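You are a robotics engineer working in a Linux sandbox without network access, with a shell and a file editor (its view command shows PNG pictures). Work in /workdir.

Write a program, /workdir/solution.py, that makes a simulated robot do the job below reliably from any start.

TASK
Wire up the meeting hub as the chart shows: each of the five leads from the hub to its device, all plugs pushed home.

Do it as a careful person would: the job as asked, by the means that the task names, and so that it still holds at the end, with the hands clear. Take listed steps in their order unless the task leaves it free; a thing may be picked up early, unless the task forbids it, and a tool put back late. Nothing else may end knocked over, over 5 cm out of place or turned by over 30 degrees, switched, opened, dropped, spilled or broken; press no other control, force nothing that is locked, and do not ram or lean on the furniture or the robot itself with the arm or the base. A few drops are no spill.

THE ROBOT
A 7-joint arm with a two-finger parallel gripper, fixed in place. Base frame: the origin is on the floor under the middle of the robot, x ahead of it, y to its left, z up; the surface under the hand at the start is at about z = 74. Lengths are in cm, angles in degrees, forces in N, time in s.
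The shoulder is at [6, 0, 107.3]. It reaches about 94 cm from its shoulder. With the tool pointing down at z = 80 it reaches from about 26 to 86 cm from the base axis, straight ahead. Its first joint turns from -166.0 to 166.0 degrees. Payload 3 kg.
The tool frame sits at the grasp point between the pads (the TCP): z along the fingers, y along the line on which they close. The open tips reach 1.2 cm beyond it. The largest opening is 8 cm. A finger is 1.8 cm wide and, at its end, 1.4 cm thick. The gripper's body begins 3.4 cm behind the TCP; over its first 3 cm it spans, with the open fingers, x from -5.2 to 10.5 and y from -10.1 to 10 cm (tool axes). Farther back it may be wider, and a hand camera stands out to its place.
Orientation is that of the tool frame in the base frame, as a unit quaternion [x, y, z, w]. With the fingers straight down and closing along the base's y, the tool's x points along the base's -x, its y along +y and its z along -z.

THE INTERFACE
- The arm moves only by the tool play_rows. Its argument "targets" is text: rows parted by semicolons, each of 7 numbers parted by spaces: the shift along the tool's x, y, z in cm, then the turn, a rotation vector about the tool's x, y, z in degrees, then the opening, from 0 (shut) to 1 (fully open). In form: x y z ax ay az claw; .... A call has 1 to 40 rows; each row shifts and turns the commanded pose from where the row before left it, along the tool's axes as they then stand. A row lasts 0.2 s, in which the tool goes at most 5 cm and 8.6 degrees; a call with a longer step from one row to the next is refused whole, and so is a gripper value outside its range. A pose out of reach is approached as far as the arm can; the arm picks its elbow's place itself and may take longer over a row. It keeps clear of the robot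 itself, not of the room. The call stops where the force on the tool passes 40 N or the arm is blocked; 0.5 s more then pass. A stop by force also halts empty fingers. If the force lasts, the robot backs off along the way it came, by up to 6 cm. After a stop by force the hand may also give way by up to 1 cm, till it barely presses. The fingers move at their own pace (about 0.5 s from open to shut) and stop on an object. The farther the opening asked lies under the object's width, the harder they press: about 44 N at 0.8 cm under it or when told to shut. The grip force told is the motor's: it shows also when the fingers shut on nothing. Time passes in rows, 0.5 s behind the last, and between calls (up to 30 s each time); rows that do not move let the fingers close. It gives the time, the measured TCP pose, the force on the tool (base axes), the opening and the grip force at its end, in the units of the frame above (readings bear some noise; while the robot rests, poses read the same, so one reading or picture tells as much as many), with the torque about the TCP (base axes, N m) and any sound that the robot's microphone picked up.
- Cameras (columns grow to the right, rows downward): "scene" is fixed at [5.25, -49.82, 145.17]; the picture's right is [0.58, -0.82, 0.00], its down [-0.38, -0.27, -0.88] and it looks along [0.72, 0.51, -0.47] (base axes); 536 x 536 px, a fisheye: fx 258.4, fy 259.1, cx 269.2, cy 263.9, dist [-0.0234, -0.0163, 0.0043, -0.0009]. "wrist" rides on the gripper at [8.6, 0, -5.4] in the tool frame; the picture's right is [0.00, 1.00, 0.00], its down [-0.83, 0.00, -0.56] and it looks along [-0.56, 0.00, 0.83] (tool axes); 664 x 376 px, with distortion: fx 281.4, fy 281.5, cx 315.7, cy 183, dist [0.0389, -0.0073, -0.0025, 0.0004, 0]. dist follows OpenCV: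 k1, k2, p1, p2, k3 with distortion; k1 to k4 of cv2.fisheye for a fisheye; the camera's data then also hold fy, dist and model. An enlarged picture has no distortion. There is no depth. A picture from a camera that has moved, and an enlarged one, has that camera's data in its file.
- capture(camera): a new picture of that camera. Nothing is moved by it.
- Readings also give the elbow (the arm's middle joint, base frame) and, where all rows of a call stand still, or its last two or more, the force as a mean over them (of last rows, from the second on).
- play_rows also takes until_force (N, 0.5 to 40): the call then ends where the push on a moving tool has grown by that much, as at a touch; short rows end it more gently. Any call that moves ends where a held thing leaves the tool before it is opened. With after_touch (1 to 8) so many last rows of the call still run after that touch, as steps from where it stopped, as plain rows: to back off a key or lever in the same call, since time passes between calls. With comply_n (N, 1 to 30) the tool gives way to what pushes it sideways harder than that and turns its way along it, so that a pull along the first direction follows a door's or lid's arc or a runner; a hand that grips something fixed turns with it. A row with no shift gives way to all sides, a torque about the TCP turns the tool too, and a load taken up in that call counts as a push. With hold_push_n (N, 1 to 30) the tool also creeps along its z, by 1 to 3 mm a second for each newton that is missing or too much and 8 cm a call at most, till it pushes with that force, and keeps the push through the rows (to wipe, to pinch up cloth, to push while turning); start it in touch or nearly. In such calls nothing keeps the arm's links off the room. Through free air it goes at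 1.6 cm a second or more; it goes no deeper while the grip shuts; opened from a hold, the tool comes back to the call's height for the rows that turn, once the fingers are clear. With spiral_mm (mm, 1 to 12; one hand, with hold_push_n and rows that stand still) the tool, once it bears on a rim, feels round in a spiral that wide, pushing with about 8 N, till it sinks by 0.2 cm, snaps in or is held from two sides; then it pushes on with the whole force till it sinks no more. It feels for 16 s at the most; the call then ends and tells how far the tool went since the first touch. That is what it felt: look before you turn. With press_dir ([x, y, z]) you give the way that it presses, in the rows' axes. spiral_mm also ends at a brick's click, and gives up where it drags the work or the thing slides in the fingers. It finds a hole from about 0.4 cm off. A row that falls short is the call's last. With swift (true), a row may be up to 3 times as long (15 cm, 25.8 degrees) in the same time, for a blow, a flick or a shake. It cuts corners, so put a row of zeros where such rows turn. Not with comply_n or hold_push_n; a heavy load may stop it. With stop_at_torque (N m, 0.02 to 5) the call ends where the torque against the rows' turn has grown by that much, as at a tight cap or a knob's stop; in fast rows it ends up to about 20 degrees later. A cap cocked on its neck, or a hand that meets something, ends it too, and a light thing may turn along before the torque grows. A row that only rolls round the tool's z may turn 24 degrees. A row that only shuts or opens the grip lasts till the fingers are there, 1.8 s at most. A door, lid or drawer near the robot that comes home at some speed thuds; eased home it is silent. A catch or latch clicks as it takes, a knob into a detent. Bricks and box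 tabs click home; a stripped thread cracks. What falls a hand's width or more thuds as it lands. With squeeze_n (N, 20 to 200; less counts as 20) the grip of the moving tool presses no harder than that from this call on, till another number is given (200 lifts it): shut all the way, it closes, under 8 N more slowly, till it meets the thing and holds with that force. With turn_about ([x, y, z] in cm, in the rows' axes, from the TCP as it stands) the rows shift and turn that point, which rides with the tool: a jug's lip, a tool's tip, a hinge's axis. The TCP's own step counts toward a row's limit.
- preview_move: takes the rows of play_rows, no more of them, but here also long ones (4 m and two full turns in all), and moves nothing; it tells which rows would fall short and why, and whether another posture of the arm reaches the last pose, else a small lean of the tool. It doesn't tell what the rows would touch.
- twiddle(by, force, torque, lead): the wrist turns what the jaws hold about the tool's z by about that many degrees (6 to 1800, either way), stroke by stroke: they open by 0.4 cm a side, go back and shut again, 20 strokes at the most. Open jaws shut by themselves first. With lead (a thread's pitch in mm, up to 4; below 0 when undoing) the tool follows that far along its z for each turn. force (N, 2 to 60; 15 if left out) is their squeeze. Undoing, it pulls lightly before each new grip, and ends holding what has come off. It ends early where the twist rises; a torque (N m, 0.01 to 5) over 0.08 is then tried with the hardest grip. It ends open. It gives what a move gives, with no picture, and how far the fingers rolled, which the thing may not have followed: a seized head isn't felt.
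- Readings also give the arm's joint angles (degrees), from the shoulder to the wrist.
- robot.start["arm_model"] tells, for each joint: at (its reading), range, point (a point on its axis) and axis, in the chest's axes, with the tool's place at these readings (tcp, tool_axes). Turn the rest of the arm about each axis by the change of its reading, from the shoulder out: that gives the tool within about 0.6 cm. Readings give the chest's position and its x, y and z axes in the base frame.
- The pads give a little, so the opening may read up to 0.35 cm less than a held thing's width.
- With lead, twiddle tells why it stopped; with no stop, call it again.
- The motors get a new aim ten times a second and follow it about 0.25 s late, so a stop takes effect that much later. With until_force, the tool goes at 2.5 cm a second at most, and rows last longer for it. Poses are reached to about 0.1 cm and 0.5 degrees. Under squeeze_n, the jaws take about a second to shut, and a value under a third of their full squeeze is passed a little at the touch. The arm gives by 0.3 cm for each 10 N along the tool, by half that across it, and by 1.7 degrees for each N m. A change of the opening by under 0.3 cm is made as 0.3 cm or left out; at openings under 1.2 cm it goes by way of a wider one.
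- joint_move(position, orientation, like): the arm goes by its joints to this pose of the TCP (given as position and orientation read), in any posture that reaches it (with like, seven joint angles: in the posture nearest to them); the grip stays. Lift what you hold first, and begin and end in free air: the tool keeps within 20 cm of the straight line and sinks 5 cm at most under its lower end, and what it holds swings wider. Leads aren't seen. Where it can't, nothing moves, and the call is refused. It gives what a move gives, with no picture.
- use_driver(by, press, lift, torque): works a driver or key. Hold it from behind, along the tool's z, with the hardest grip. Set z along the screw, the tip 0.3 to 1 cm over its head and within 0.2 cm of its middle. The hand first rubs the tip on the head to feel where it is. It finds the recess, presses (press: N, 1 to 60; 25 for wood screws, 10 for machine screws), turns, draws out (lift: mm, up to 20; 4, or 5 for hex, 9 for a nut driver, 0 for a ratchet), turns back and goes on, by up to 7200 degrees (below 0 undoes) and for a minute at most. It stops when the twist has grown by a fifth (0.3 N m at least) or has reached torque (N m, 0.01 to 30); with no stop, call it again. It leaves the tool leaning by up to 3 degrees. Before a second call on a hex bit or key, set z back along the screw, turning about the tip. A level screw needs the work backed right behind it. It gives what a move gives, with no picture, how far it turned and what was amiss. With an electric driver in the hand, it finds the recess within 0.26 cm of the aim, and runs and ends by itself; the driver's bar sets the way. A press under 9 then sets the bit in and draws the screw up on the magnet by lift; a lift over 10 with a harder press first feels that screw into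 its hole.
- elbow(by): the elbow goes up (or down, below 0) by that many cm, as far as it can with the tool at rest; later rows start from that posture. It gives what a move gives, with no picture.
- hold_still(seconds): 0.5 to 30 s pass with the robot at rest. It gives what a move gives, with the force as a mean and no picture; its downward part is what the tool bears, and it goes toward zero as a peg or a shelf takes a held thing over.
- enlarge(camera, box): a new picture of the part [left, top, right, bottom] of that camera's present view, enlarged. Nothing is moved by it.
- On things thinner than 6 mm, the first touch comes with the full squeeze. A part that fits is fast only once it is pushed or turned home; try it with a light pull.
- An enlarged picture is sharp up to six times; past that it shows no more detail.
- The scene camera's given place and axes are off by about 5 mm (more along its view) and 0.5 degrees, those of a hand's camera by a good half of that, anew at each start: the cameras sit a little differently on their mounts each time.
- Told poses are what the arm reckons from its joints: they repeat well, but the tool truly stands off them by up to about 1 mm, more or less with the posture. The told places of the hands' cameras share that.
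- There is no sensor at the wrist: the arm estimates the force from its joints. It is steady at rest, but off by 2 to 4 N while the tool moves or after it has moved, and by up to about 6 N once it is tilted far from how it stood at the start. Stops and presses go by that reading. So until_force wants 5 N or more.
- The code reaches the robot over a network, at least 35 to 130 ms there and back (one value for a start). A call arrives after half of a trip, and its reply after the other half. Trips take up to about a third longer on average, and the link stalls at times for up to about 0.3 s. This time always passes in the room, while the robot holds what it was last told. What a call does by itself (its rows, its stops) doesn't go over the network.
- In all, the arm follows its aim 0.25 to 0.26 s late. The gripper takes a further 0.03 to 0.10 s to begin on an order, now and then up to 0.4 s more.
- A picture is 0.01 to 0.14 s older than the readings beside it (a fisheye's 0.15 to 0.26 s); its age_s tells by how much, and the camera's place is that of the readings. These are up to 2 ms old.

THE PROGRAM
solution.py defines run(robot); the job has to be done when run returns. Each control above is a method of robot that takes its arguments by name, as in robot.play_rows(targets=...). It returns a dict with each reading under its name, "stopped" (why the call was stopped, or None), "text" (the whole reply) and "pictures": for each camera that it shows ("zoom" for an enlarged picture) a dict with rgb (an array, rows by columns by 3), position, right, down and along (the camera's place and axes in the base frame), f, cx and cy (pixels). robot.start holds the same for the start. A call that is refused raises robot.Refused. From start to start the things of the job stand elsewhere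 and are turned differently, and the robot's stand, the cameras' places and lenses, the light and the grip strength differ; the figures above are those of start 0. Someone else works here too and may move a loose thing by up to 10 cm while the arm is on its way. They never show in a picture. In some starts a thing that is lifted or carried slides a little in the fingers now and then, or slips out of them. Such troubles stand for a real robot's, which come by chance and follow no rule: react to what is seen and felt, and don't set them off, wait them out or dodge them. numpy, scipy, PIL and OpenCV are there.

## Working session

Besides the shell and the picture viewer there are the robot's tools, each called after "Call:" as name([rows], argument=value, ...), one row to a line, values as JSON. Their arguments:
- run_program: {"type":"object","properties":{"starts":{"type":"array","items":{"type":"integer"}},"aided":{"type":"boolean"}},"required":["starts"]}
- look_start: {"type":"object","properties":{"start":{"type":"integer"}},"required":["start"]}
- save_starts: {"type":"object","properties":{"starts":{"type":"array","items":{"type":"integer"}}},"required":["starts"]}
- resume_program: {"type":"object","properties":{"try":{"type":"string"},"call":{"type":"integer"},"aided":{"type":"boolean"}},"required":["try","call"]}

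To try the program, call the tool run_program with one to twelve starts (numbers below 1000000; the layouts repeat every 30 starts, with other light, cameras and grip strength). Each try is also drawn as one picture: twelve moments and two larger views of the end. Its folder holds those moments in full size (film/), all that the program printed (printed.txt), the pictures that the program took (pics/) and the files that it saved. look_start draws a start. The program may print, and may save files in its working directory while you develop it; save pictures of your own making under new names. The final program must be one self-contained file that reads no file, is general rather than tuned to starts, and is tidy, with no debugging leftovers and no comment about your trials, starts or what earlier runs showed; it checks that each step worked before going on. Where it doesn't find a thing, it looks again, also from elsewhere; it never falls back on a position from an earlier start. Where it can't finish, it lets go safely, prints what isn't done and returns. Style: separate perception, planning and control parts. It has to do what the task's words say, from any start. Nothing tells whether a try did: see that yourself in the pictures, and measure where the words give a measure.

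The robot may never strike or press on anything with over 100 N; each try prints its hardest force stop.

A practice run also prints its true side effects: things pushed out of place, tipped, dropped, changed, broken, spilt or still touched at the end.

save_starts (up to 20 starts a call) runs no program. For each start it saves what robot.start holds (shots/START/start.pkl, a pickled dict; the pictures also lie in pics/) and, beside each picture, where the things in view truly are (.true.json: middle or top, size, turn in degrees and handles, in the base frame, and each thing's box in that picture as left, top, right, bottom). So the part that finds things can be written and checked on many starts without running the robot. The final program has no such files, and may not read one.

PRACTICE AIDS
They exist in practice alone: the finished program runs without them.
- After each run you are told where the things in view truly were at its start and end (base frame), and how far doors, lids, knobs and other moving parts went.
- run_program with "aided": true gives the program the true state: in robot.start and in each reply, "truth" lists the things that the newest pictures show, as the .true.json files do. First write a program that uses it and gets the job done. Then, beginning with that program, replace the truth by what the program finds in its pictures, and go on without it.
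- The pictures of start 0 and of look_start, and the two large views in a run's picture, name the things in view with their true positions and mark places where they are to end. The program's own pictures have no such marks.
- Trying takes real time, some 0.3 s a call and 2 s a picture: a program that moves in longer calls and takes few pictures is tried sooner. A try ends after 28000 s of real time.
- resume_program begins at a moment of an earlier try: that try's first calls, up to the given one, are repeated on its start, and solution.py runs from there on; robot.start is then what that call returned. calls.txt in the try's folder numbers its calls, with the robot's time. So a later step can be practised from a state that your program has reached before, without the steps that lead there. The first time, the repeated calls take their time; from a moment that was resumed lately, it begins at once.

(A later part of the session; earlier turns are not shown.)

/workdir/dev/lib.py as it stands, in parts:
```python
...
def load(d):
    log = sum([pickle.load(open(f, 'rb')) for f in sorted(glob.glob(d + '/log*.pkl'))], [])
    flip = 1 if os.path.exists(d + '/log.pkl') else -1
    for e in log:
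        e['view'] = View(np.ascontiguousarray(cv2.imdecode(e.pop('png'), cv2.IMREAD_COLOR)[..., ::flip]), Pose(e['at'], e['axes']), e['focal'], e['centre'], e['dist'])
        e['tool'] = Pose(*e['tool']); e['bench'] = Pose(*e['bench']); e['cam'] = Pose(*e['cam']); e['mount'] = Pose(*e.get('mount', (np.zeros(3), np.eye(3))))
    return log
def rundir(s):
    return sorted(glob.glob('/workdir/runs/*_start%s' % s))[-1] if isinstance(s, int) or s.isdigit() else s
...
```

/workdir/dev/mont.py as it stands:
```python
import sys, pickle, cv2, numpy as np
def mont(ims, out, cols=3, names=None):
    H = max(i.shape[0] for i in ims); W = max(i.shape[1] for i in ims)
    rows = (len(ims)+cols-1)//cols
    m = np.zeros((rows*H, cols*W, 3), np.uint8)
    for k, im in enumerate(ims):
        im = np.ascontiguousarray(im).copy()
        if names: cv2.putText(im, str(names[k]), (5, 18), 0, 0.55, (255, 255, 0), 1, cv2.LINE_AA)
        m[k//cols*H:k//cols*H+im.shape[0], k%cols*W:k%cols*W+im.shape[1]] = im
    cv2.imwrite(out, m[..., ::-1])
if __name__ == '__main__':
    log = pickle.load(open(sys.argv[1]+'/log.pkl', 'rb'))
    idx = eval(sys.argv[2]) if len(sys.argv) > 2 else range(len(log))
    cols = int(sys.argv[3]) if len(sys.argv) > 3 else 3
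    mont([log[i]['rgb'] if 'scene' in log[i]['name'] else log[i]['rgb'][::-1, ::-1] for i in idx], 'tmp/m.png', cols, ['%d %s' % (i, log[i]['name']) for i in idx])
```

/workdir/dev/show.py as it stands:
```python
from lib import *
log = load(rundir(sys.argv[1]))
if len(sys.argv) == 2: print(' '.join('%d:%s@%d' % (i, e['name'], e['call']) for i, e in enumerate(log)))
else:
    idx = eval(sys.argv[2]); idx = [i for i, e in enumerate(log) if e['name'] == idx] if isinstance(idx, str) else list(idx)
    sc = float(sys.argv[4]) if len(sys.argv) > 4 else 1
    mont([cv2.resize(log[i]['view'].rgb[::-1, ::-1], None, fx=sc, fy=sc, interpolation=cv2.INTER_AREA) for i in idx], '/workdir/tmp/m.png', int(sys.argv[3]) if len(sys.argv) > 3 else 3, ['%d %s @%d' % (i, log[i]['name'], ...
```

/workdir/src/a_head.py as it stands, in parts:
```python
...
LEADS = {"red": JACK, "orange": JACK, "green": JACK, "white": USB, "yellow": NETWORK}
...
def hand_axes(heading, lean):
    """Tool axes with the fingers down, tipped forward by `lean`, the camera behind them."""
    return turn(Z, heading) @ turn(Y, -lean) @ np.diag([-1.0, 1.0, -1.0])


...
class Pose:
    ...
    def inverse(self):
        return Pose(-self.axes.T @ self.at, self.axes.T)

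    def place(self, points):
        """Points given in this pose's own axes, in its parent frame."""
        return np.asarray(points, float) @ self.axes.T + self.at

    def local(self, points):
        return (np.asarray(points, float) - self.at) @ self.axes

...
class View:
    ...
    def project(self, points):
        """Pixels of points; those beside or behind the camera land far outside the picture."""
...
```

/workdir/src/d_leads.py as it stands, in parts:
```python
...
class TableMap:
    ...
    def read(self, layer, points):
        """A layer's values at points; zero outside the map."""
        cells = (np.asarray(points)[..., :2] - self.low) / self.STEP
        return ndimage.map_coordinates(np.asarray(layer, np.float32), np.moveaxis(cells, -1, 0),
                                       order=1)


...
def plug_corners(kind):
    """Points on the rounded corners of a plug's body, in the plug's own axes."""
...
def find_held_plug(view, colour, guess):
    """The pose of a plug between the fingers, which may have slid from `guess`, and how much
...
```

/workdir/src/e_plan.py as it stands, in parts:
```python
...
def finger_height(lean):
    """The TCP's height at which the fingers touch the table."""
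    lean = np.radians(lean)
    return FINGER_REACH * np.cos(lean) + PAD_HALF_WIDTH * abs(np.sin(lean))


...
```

```bash
cd /workdir && grep -vE "push|felt|held" runs/013_start137/notes.txt | cut -c1-140; grep -E " elbow" runs/013_start137/replies.txt | head -5 | cut -c1-400; grep -cE " elbow" runs/013_start137/replies.txt
```

```text
[35 36s] mount 40 [ 0.31  0.21 -0.35] [0.1  0.28 0.3 ] 0.006
[65 63s] bench [39.64 49.44 74.11] 44.99 [1.000e-01 7.872e+01 6.000e-02]
[69 68s] chart 4 ['growy', 'growy']
[94 91s] END the orange lead at its device [ -8.2 -18.2   0.6] 0 28 0.0 open 2.3 gap 0.0
[100 101s] grip 1.1 [ 0.05  0.03 -0.1 ] [-1.3 -2.1 -1.5] [-95.0, -40.0, 141.4, 131.7, 128.4, 21.8, -111.9]
[104 109s] plate [ 0.03 -0.04 -0.11] [-105.0, -29.1, 145.5, 131.7, 109.4, 15.5, -103.4]
[111 117s] in 0.22 [-0.22  0.05  0.02] [-1.9 -2.1 -3.5] []
[141 146s] END the white lead at the hub [-10.    8.4   0.5] 12 42 0.0 open 2.8 gap 0.0
[146 154s] grip 1.6 [-0.01  0.01 -0.07] [-0.5 -1.9 -1.1] [69.6, 32.4, -7.7, 136.2, -35.5, -4.1, 42.7]
[149 161s] plate [ 0.02  0.07 -0.02] [58.7, 23.8, 0.1, 135.4, -27.1, 7.2, 40.2]
[157 170s] in 0.33 [-0.33  0.01 -0.03] [-1.1 -2.5 -1.8] []
[184 197s] END the orange lead at the hub [-8.3 -7.2  0.6] 0 42 0.0 open 2.3 gap 0.0
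[189 205s] grip 1.1 [ 0.11  0.12 -0.07] [-1.1 -2.3 -1.1] [52.6, 31.2, -7.4, 140.8, -26.1, -7.8, 28.2]
[192 216s] plate [-0.01  0.06 -0.04] [69.2, 25.4, -4.8, 132.6, -21.8, 8.3, 41.3]
[201 225s] in 0.62 [-0.62 -0.01 -0.01] [ 1.9 -3.2 -2.6] []
[227 249s] END the yellow lead at its device [-13.6 -25.2   0.6] -3 28 1.0 open 2.6 gap 0.0
[233 259s] grip 1.39 [-0.05 -0.07 -0.08] [ 0.2 -3.3 -1. ] [-6.6, 38.7, 31.0, 151.8, 11.6, -32.6, -38.6]
[234 260s] TROUBLE a pose was not reached
[259 283s] END the red lead at its device [-20.1  40.1   0.6] 19 28 1.0 open 2.3 gap 0.0
[265 292s] grip 1.1 [-0.01  0.12 -0.07] [-0.6 -2.8 -1.4] [121.7, 45.2, -26.0, 116.0, -41.1, 0.5, 83.8]
[268 308s] plate [ 0.    0.07 -0.07] [93.2, 37.6, -9.9, 110.3, -47.2, 16.3, 85.4]
[276 316s] in 1.05 [-1.05  0.06 -0.13] [-2.1 -2.2 -2.1] []
[277 322s] spiral 0.34 [-0.34 -0.07  0.22] [-2.1 -1.1 -3.4] [120.0, -300.0]
the tool went since the first touch: [0.58, 0.44, 0.35]
chest position: [-0.01, 0.01, 107.27]
chest axes: [[1.0, -0.0001, 0.0], [0.0001, 1.0, -0.0001], [0.0, 0.0001, 1.0]]
[284 332s] plate [-0.01  0.05 -0.05] [88.9, 37.1, -5.0, 110.0, -40.4, 19.1, 77.2]
[291 340s] in 0.89 [-0.89  0.03 -0.06] [-0.4 -2.5 -2.5] []
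[320 368s] END the white lead at its device [-7.8 -2.4  0.5] 17 28 2.0 open 2.8 gap 0.5
[325 376s] grip 1.56 [ 0.18  0.   -0.22] [-0.7 -1.3  1.5] [38.9, 36.0, 13.8, 145.0, 2.1, -27.5, -16.1]
[329 395s] plate [ 0.02  0.   -0.04] [-0.9, 29.7, 30.7, 128.2, 77.4, -4.6, -100.4]
[338 405s] in 0.45 [-0.45  0.02 -0.04] [-0.3 -2.5 -2.9] []
[364 428s] END the red lead at the hub [-16.   29.2   0.6] 44 42 3.0 open 2.3 gap 0.5
[367 434s] TROUBLE the fingers came down on something
[390 453s] END the yellow lead at its device [-14.4 -25.2   0.6] -3 28 3.0 open 2.6 gap 0.5
[395 462s] grip 1.39 [-0.02 -0.1  -0.31] [-0.6 -3.7 -1.9] [40.8, 27.4, -9.1, 135.5, 141.2, 13.5, -148.8]
[398 478s] plate [ 0.01 -0.05 -0.03] [26.3, 31.0, -11.6, 119.9, 78.1, 18.8, -100.2]
[406 487s] in 0.3 [-0.3   0.03 -0.01] [-2.1 -3.1 -2. ] []
[432 509s] END the red lead at the hub [-16.1  29.2   0.6] 51 42 3.0 open 2.3 gap 0.5
[435 515s] TROUBLE the fingers came down on something
[459 536s] END the yellow lead at the hub [-13.1 -13.8   0.6] 44 14 3.4 open 2.6 gap 0.5
[464 544s] grip 1.41 [ 0.19 -0.12 -0.16] [ 1.1 -1.3  2.2] [54.1, 26.7, -6.5, 138.9, 78.1, 12.7, -116.8]
[468 557s] plate [ 0.05  0.   -0.01] [64.7, 22.8, -14.1, 138.3, 39.1, 5.6, -31.3]
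[477 566s] in 0.38 [-0.38 -0.01 -0.07] [ 1.3 -1.6 -3.5] []
[504 592s] END the green lead at the hub [-0.5 19.9  0.5] None 0 None
[505 592s] drag 5.7 [-6.3 19.1  1.2] 7 [-16.2  19.9   1.2] 0
[510 601s] grip 0.29 [ 0.1   0.1  -0.09] [ 0.4 -1.5  0. ] [85.6, 40.9, -10.0, 111.8, 13.7, 28.1, 13.4]
[536 631s] END the green lead at the hub [-2.7 19.2  0.6] 14 0 None
[537 631s] drag 3.7 [-6.3 18.3  1.2] 12 [-13.4  19.2   1.2] 0
[542 640s] grip 0.31 [-0.04 -0.17 -0.06] [ 0.4 -1.1  0.1] [90.0, 41.1, -14.9, 112.6, 20.8, 29.2, 2.6]
[569 670s] END the green lead at the hub [-2.6 16.6  0.6] 4 0 None
[570 670s] drag 3.7 [-6.4 16.3  1.2] 7 [-11.3  16.6   1.2] 0
[575 679s] grip 0.31 [-0.07 -0.09 -0.08] [ 0.8 -2.   0.2] [85.4, 39.4, -11.8, 115.3, 16.5, 27.0, 9.3]
[602 706s] END the green lead at the hub [-5.9 15.5  0.6] 9 36 0.0 open 2.3 gap 0.0
[607 715s] grip 1.1 [-0.09 -0.06 -0.09] [-0.6 -2.8 -1.4] [88.5, 38.4, -12.6, 124.9, 19.0, 4.4, 7.2]
[611 722s] plate [ 0.04  0.08 -0.06] [94.4, 30.2, -18.5, 126.3, 4.6, 12.1, 29.9]
[620 732s] in 0.33 [-0.33 -0.07 -0.04] [ 0.6 -2.2 -1.8] []
[645 757s] END the green lead at its device [-0.5 30.4  0.5] None 0 None
[646 757s] drag 5.7 [-6.3 29.5  1.2] 0 [-16.2  30.4   1.2] 0
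[651 767s] grip 0.31 [-0.03 -0.01 -0.08] [-0.1 -1.4  0.5] [95.0, 48.4, -13.0, 97.3, 16.7, 36.3, 27.4]
[678 796s] END the green lead at its device [-3.4 30.5  0.6] -2 24 0.0 open 2.3 gap 0.0
[684 806s] grip 1.1 [-0.06 -0.06 -0.06] [-0.1 -3.  -1.9] [105.7, 50.2, -24.2, 106.4, -20.6, 7.6, 69.9]
[687 817s] plate [ 0.01  0.05 -0.02] [110.5, 53.8, -19.1, 83.9, -16.3, 28.3, 69.8]
[696 828s] in 0.37 [-0.37 -0.02 -0.03] [-0.6 -3.7 -0.8] []
[723 854s] END the red lead at the hub [-16.5  38.4   0.6] 107 30 2.2 open 2.3 gap 0.0
[729 865s] grip 1.12 [ 0.12 -0.08 -0.07] [ 0.2 -0.5 -0.2] [80.1, 44.7, 13.1, 107.4, 11.0, 22.0, -72.9]
[733 885s] plate [ 0.06 -0.07 -0.03] [77.6, 24.1, -15.2, 138.2, 14.6, 4.1, 5.1]
[741 894s] in 0.38 [-0.38  0.04 -0.03] [ 1.3 -2.4 -1.7] []
[751 906s] seated green [ 0.15 -0.    0.04] 0.9
[754 908s] seated red [ 0.13 -0.01  0.01] 0.87
[757 910s] seated green [0.08 0.03 0.02] 0.88
[761 913s] seated red [ 0.17 -0.05  0.02] 0.89
[765 916s] seated orange [ 0.02 -0.    0.05] 0.9
[769 918s] seated white [ 0.09 -0.02  0.02] 0.91
[773 921s] seated yellow [0.14 0.   0.03] 0.78
[777 924s] seated orange [ 0.14 -0.02  0.04] 0.9
[780 926s] seated white [0.15 0.01 0.03] 0.91
[783 928s] seated yellow [ 0.07 -0.    0.04] 0.84
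[783 928s] wall 1205 cpu 37
16 elbow {'by': 15} 1 | t: 15.5 | position: [28.3, 38.37, 92.8] | wrist_force: [-0.6, -2.3, -3.0] | gripper_width: 8.01 | grip_force: 0.2 | joint angles: [118.3, -13.1, -59.0, 154.5, 79.3, 15.4, -22.5] | out of reach, approached as far as the arm can: row 1
19 elbow {'by': 15} 1 | t: 19.1 | position: [19.28, 52.62, 93.6] | wrist_force: [1.3, -0.9, -0.8] | gripper_width: 8.01 | grip_force: 0.0 | joint angles: [116.5, 10.8, -40.1, 131.1, 7.6, 36.4, 26.3] | out of reach, approached as far as the arm can: row 1
22 elbow {'by': 15} 1 | t: 22.6 | position: [28.12, 49.37, 86.43] | wrist_force: [2.7, -1.0, -0.7] | gripper_width: 8.01 | grip_force: 0.1 | joint angles: [106.0, 20.4, -37.7, 136.2, -15.8, 17.7, 74.1] | out of reach, approached as far as the arm can: row 1
25 elbow {'by': 15} 1 | t: 25.6 | position: [32.11, 45.66, 84.26] | wrist_force: [2.0, -2.5, -1.4] | gripper_width: 8.01 | grip_force: 0.1 | joint angles: [87.7, 21.6, -30.9, 144.1, -29.3, -8.5, 46.2] | out of reach, approached as far as the arm can: row 1
28 elbow {'by': 15} 1 | t: 28.9 | position: [35.73, 41.54, 86.39] | wrist_force: [1.4, -2.0, -1.2] | gripper_width: 8.01 | grip_force: 0.0 | joint angles: [7.1, 18.1, 41.1, 145.9, -18.4, 3.4, -14.7] | out of reach, approached as far as the arm can: row 1
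87
```

```bash
cd /workdir && awk '/^\[26[5-9]|^\[2[7-9][0-9] /' runs/013_start137/notes.txt | cut -c1-140; cd dev; python show.py 137 | tr ' ' '\n' | grep -E "look_closely" | tr '\n' ' '; python show.py 137 "'look_closely'" 4 0.6
```

```text
[265 292s] grip 1.1 [-0.01  0.12 -0.07] [-0.6 -2.8 -1.4] [121.7, 45.2, -26.0, 116.0, -41.1, 0.5, 83.8]
[268 308s] plate [ 0.    0.07 -0.07] [93.2, 37.6, -9.9, 110.3, -47.2, 16.3, 85.4]
[269 308s] held 0.57 [0.13 0.05 0.03] [ 0.1 -3.8  0.1] 1.1
[271 310s] held 0.57 [ 0.04  0.07 -0.05] [ 0.1  0.1 -0.1] 1.1
[276 316s] in 1.05 [-1.05  0.06 -0.13] [-2.1 -2.2 -2.1] []
[277 322s] spiral 0.34 [-0.34 -0.07  0.22] [-2.1 -1.1 -3.4] [120.0, -300.0]
[278 323s] push 0.34 [-14.4  -3.9   0.1] []
[279 324s] push 0.27 [-24.1  -7.1   2.1] []
[280 325s] push 0.27 [-30.3  -8.7   3.3] []
[284 332s] plate [-0.01  0.05 -0.05] [88.9, 37.1, -5.0, 110.0, -40.4, 19.1, 77.2]
[285 332s] held 0.54 [ 0.04 -0.03 -0.11] [-0.1  2.7 -0.1] 1.1
[287 335s] held 0.53 [ 0.03 -0.01 -0.1 ] [ 0.   2.5 -0.1] 1.1
[291 340s] in 0.89 [-0.89  0.03 -0.06] [-0.4 -2.5 -2.5] []
[292 342s] push 0.59 [-5.7 -4.6 -2.5] []
[293 343s] push 0.25 [-9.8 -3.4 -2. ] []
[294 344s] push 0.13 [-16.5  -6.3  -0.1] []
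[295 345s] push -0.22 [-17.6  -6.2  -0.6] []
[296 347s] push -0.37 [-21.7  -7.3   1.1] ['heard: snap']
34:look_closely@93 44:look_closely@140 54:look_closely@183 64:look_closely@226 70:look_closely@258 84:look_closely@319 94:look_closely@363 100:look_closely@389 110:look_closely@431 116:look_closely@458 126:look_closely@504 132:look_closely@536 138:look_closely@569 144:look_closely@601 154:look_closely@645 160:look_closely@677 170:look_closely@722 
```

View /workdir/tmp/m.png

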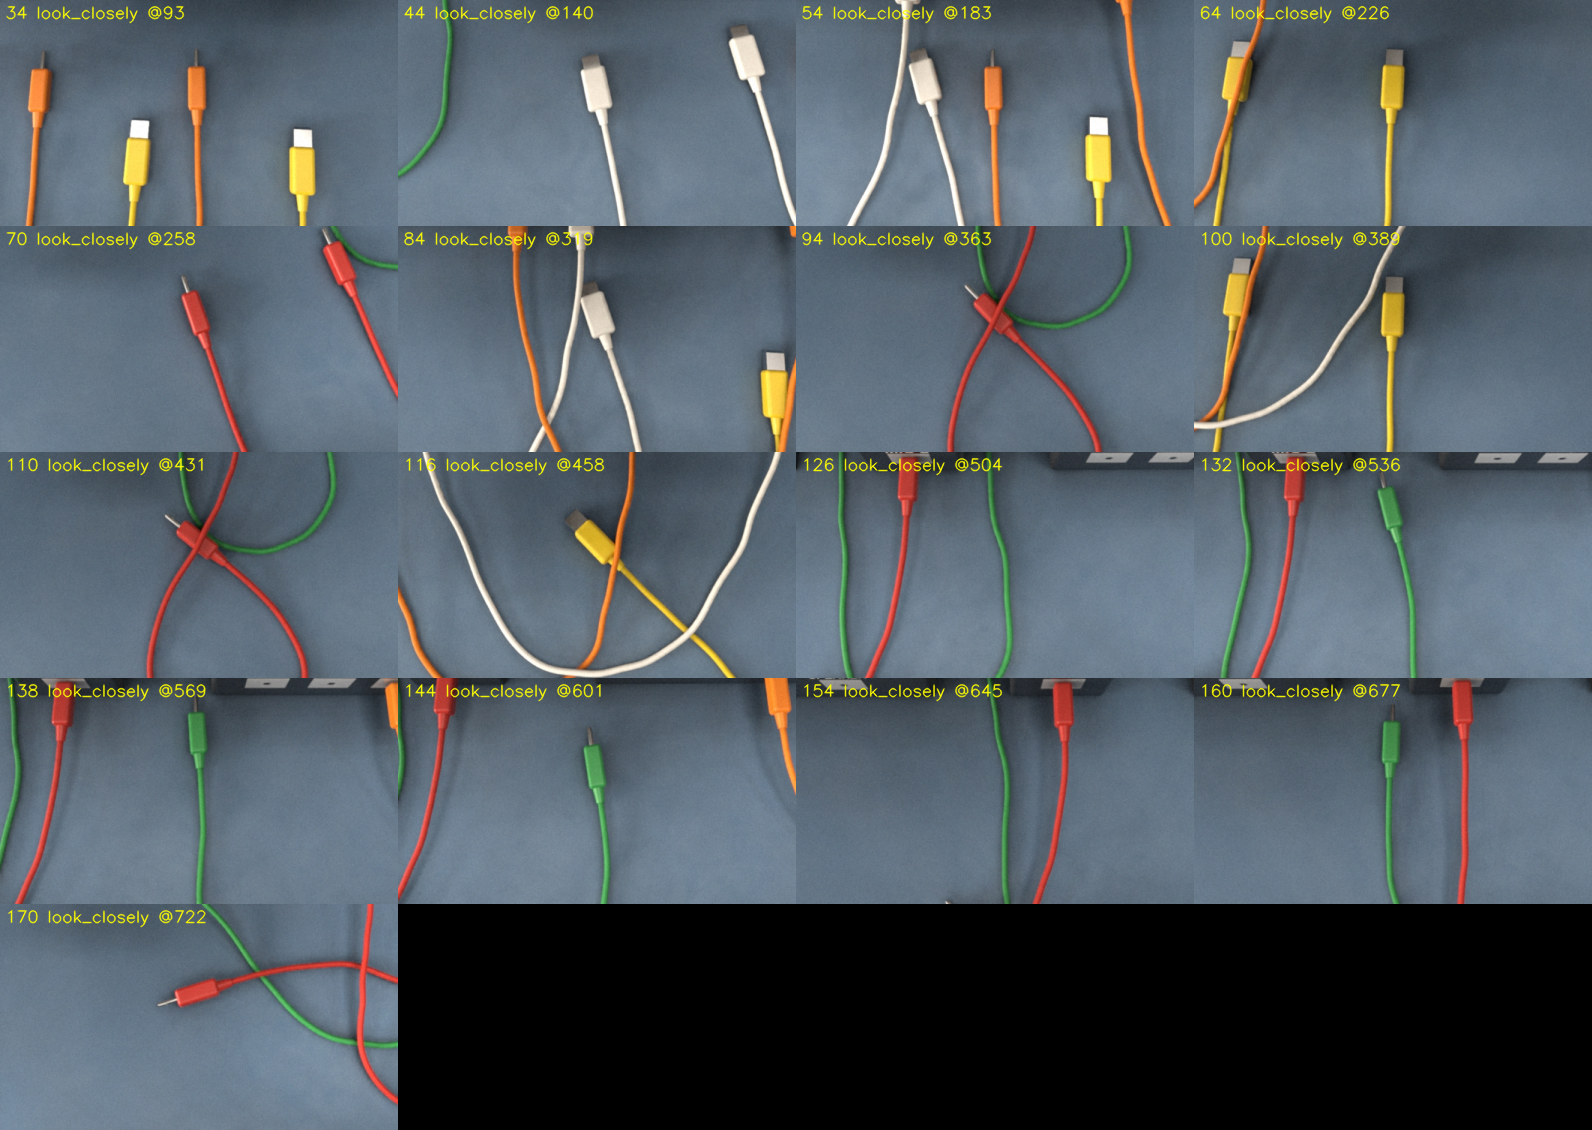

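```bash
cd /workdir/dev && cat > held.py <<'E'
from lib import *
import re
d=rundir(sys.argv[1]); log=load(d); notes=open(d+'/notes.txt').read().split('\n')
ends=[(int(re.match(r'\[(\d+)',l).group(1)),l.split()[4],'hub' in l) for l in notes if ' END ' in l]
ims=[];labs=[]
idx=[i for i,e in enumerate(log) if e['name']=='measure_held']
if len(sys.argv)>2: idx=eval('idx'+sys.argv[2])
for i in idx:
    e=log[i]; v=e['view']; _,c,hub=[x for x in ends if x[0]<e['call']][-1]; k=LEADS[c]
    lean,b=(15,2.1) if hub else (28,2.85)
    g=e['tool']@Pose(np.array([0,0,finger_height(lean)]),hand_axes(0,lean)).inverse()@Pose(np.array([b-1.5,0,k.height/2]))
    p,s=find_held_plug(v,c,g)
    im=np.uint8(np.clip(v.rgb*1.6,0,255)); px=v.project(p.place(plug_corners(k)))
    cv2.polylines(im,[np.int32(px[ConvexHull(px).vertices])],True,(0,255,255),1)
    im=im[::-1,::-1]; w=im.shape[1]; ims.append(cv2.resize(im[:,w//2-170:w//2+170],(340,377))); labs.append('%d %.2f z%.2f p%.1f'%(e['call'],s,g.local(p.at)[2],Rotation.from_matrix(g.axes.T@p.axes).as_rotvec(degrees=True)[1]))
mont(ims,'/workdir/tmp/m.png',6,labs)
E
python held.py 137 "[:18]"
```

```text
(no output)
```

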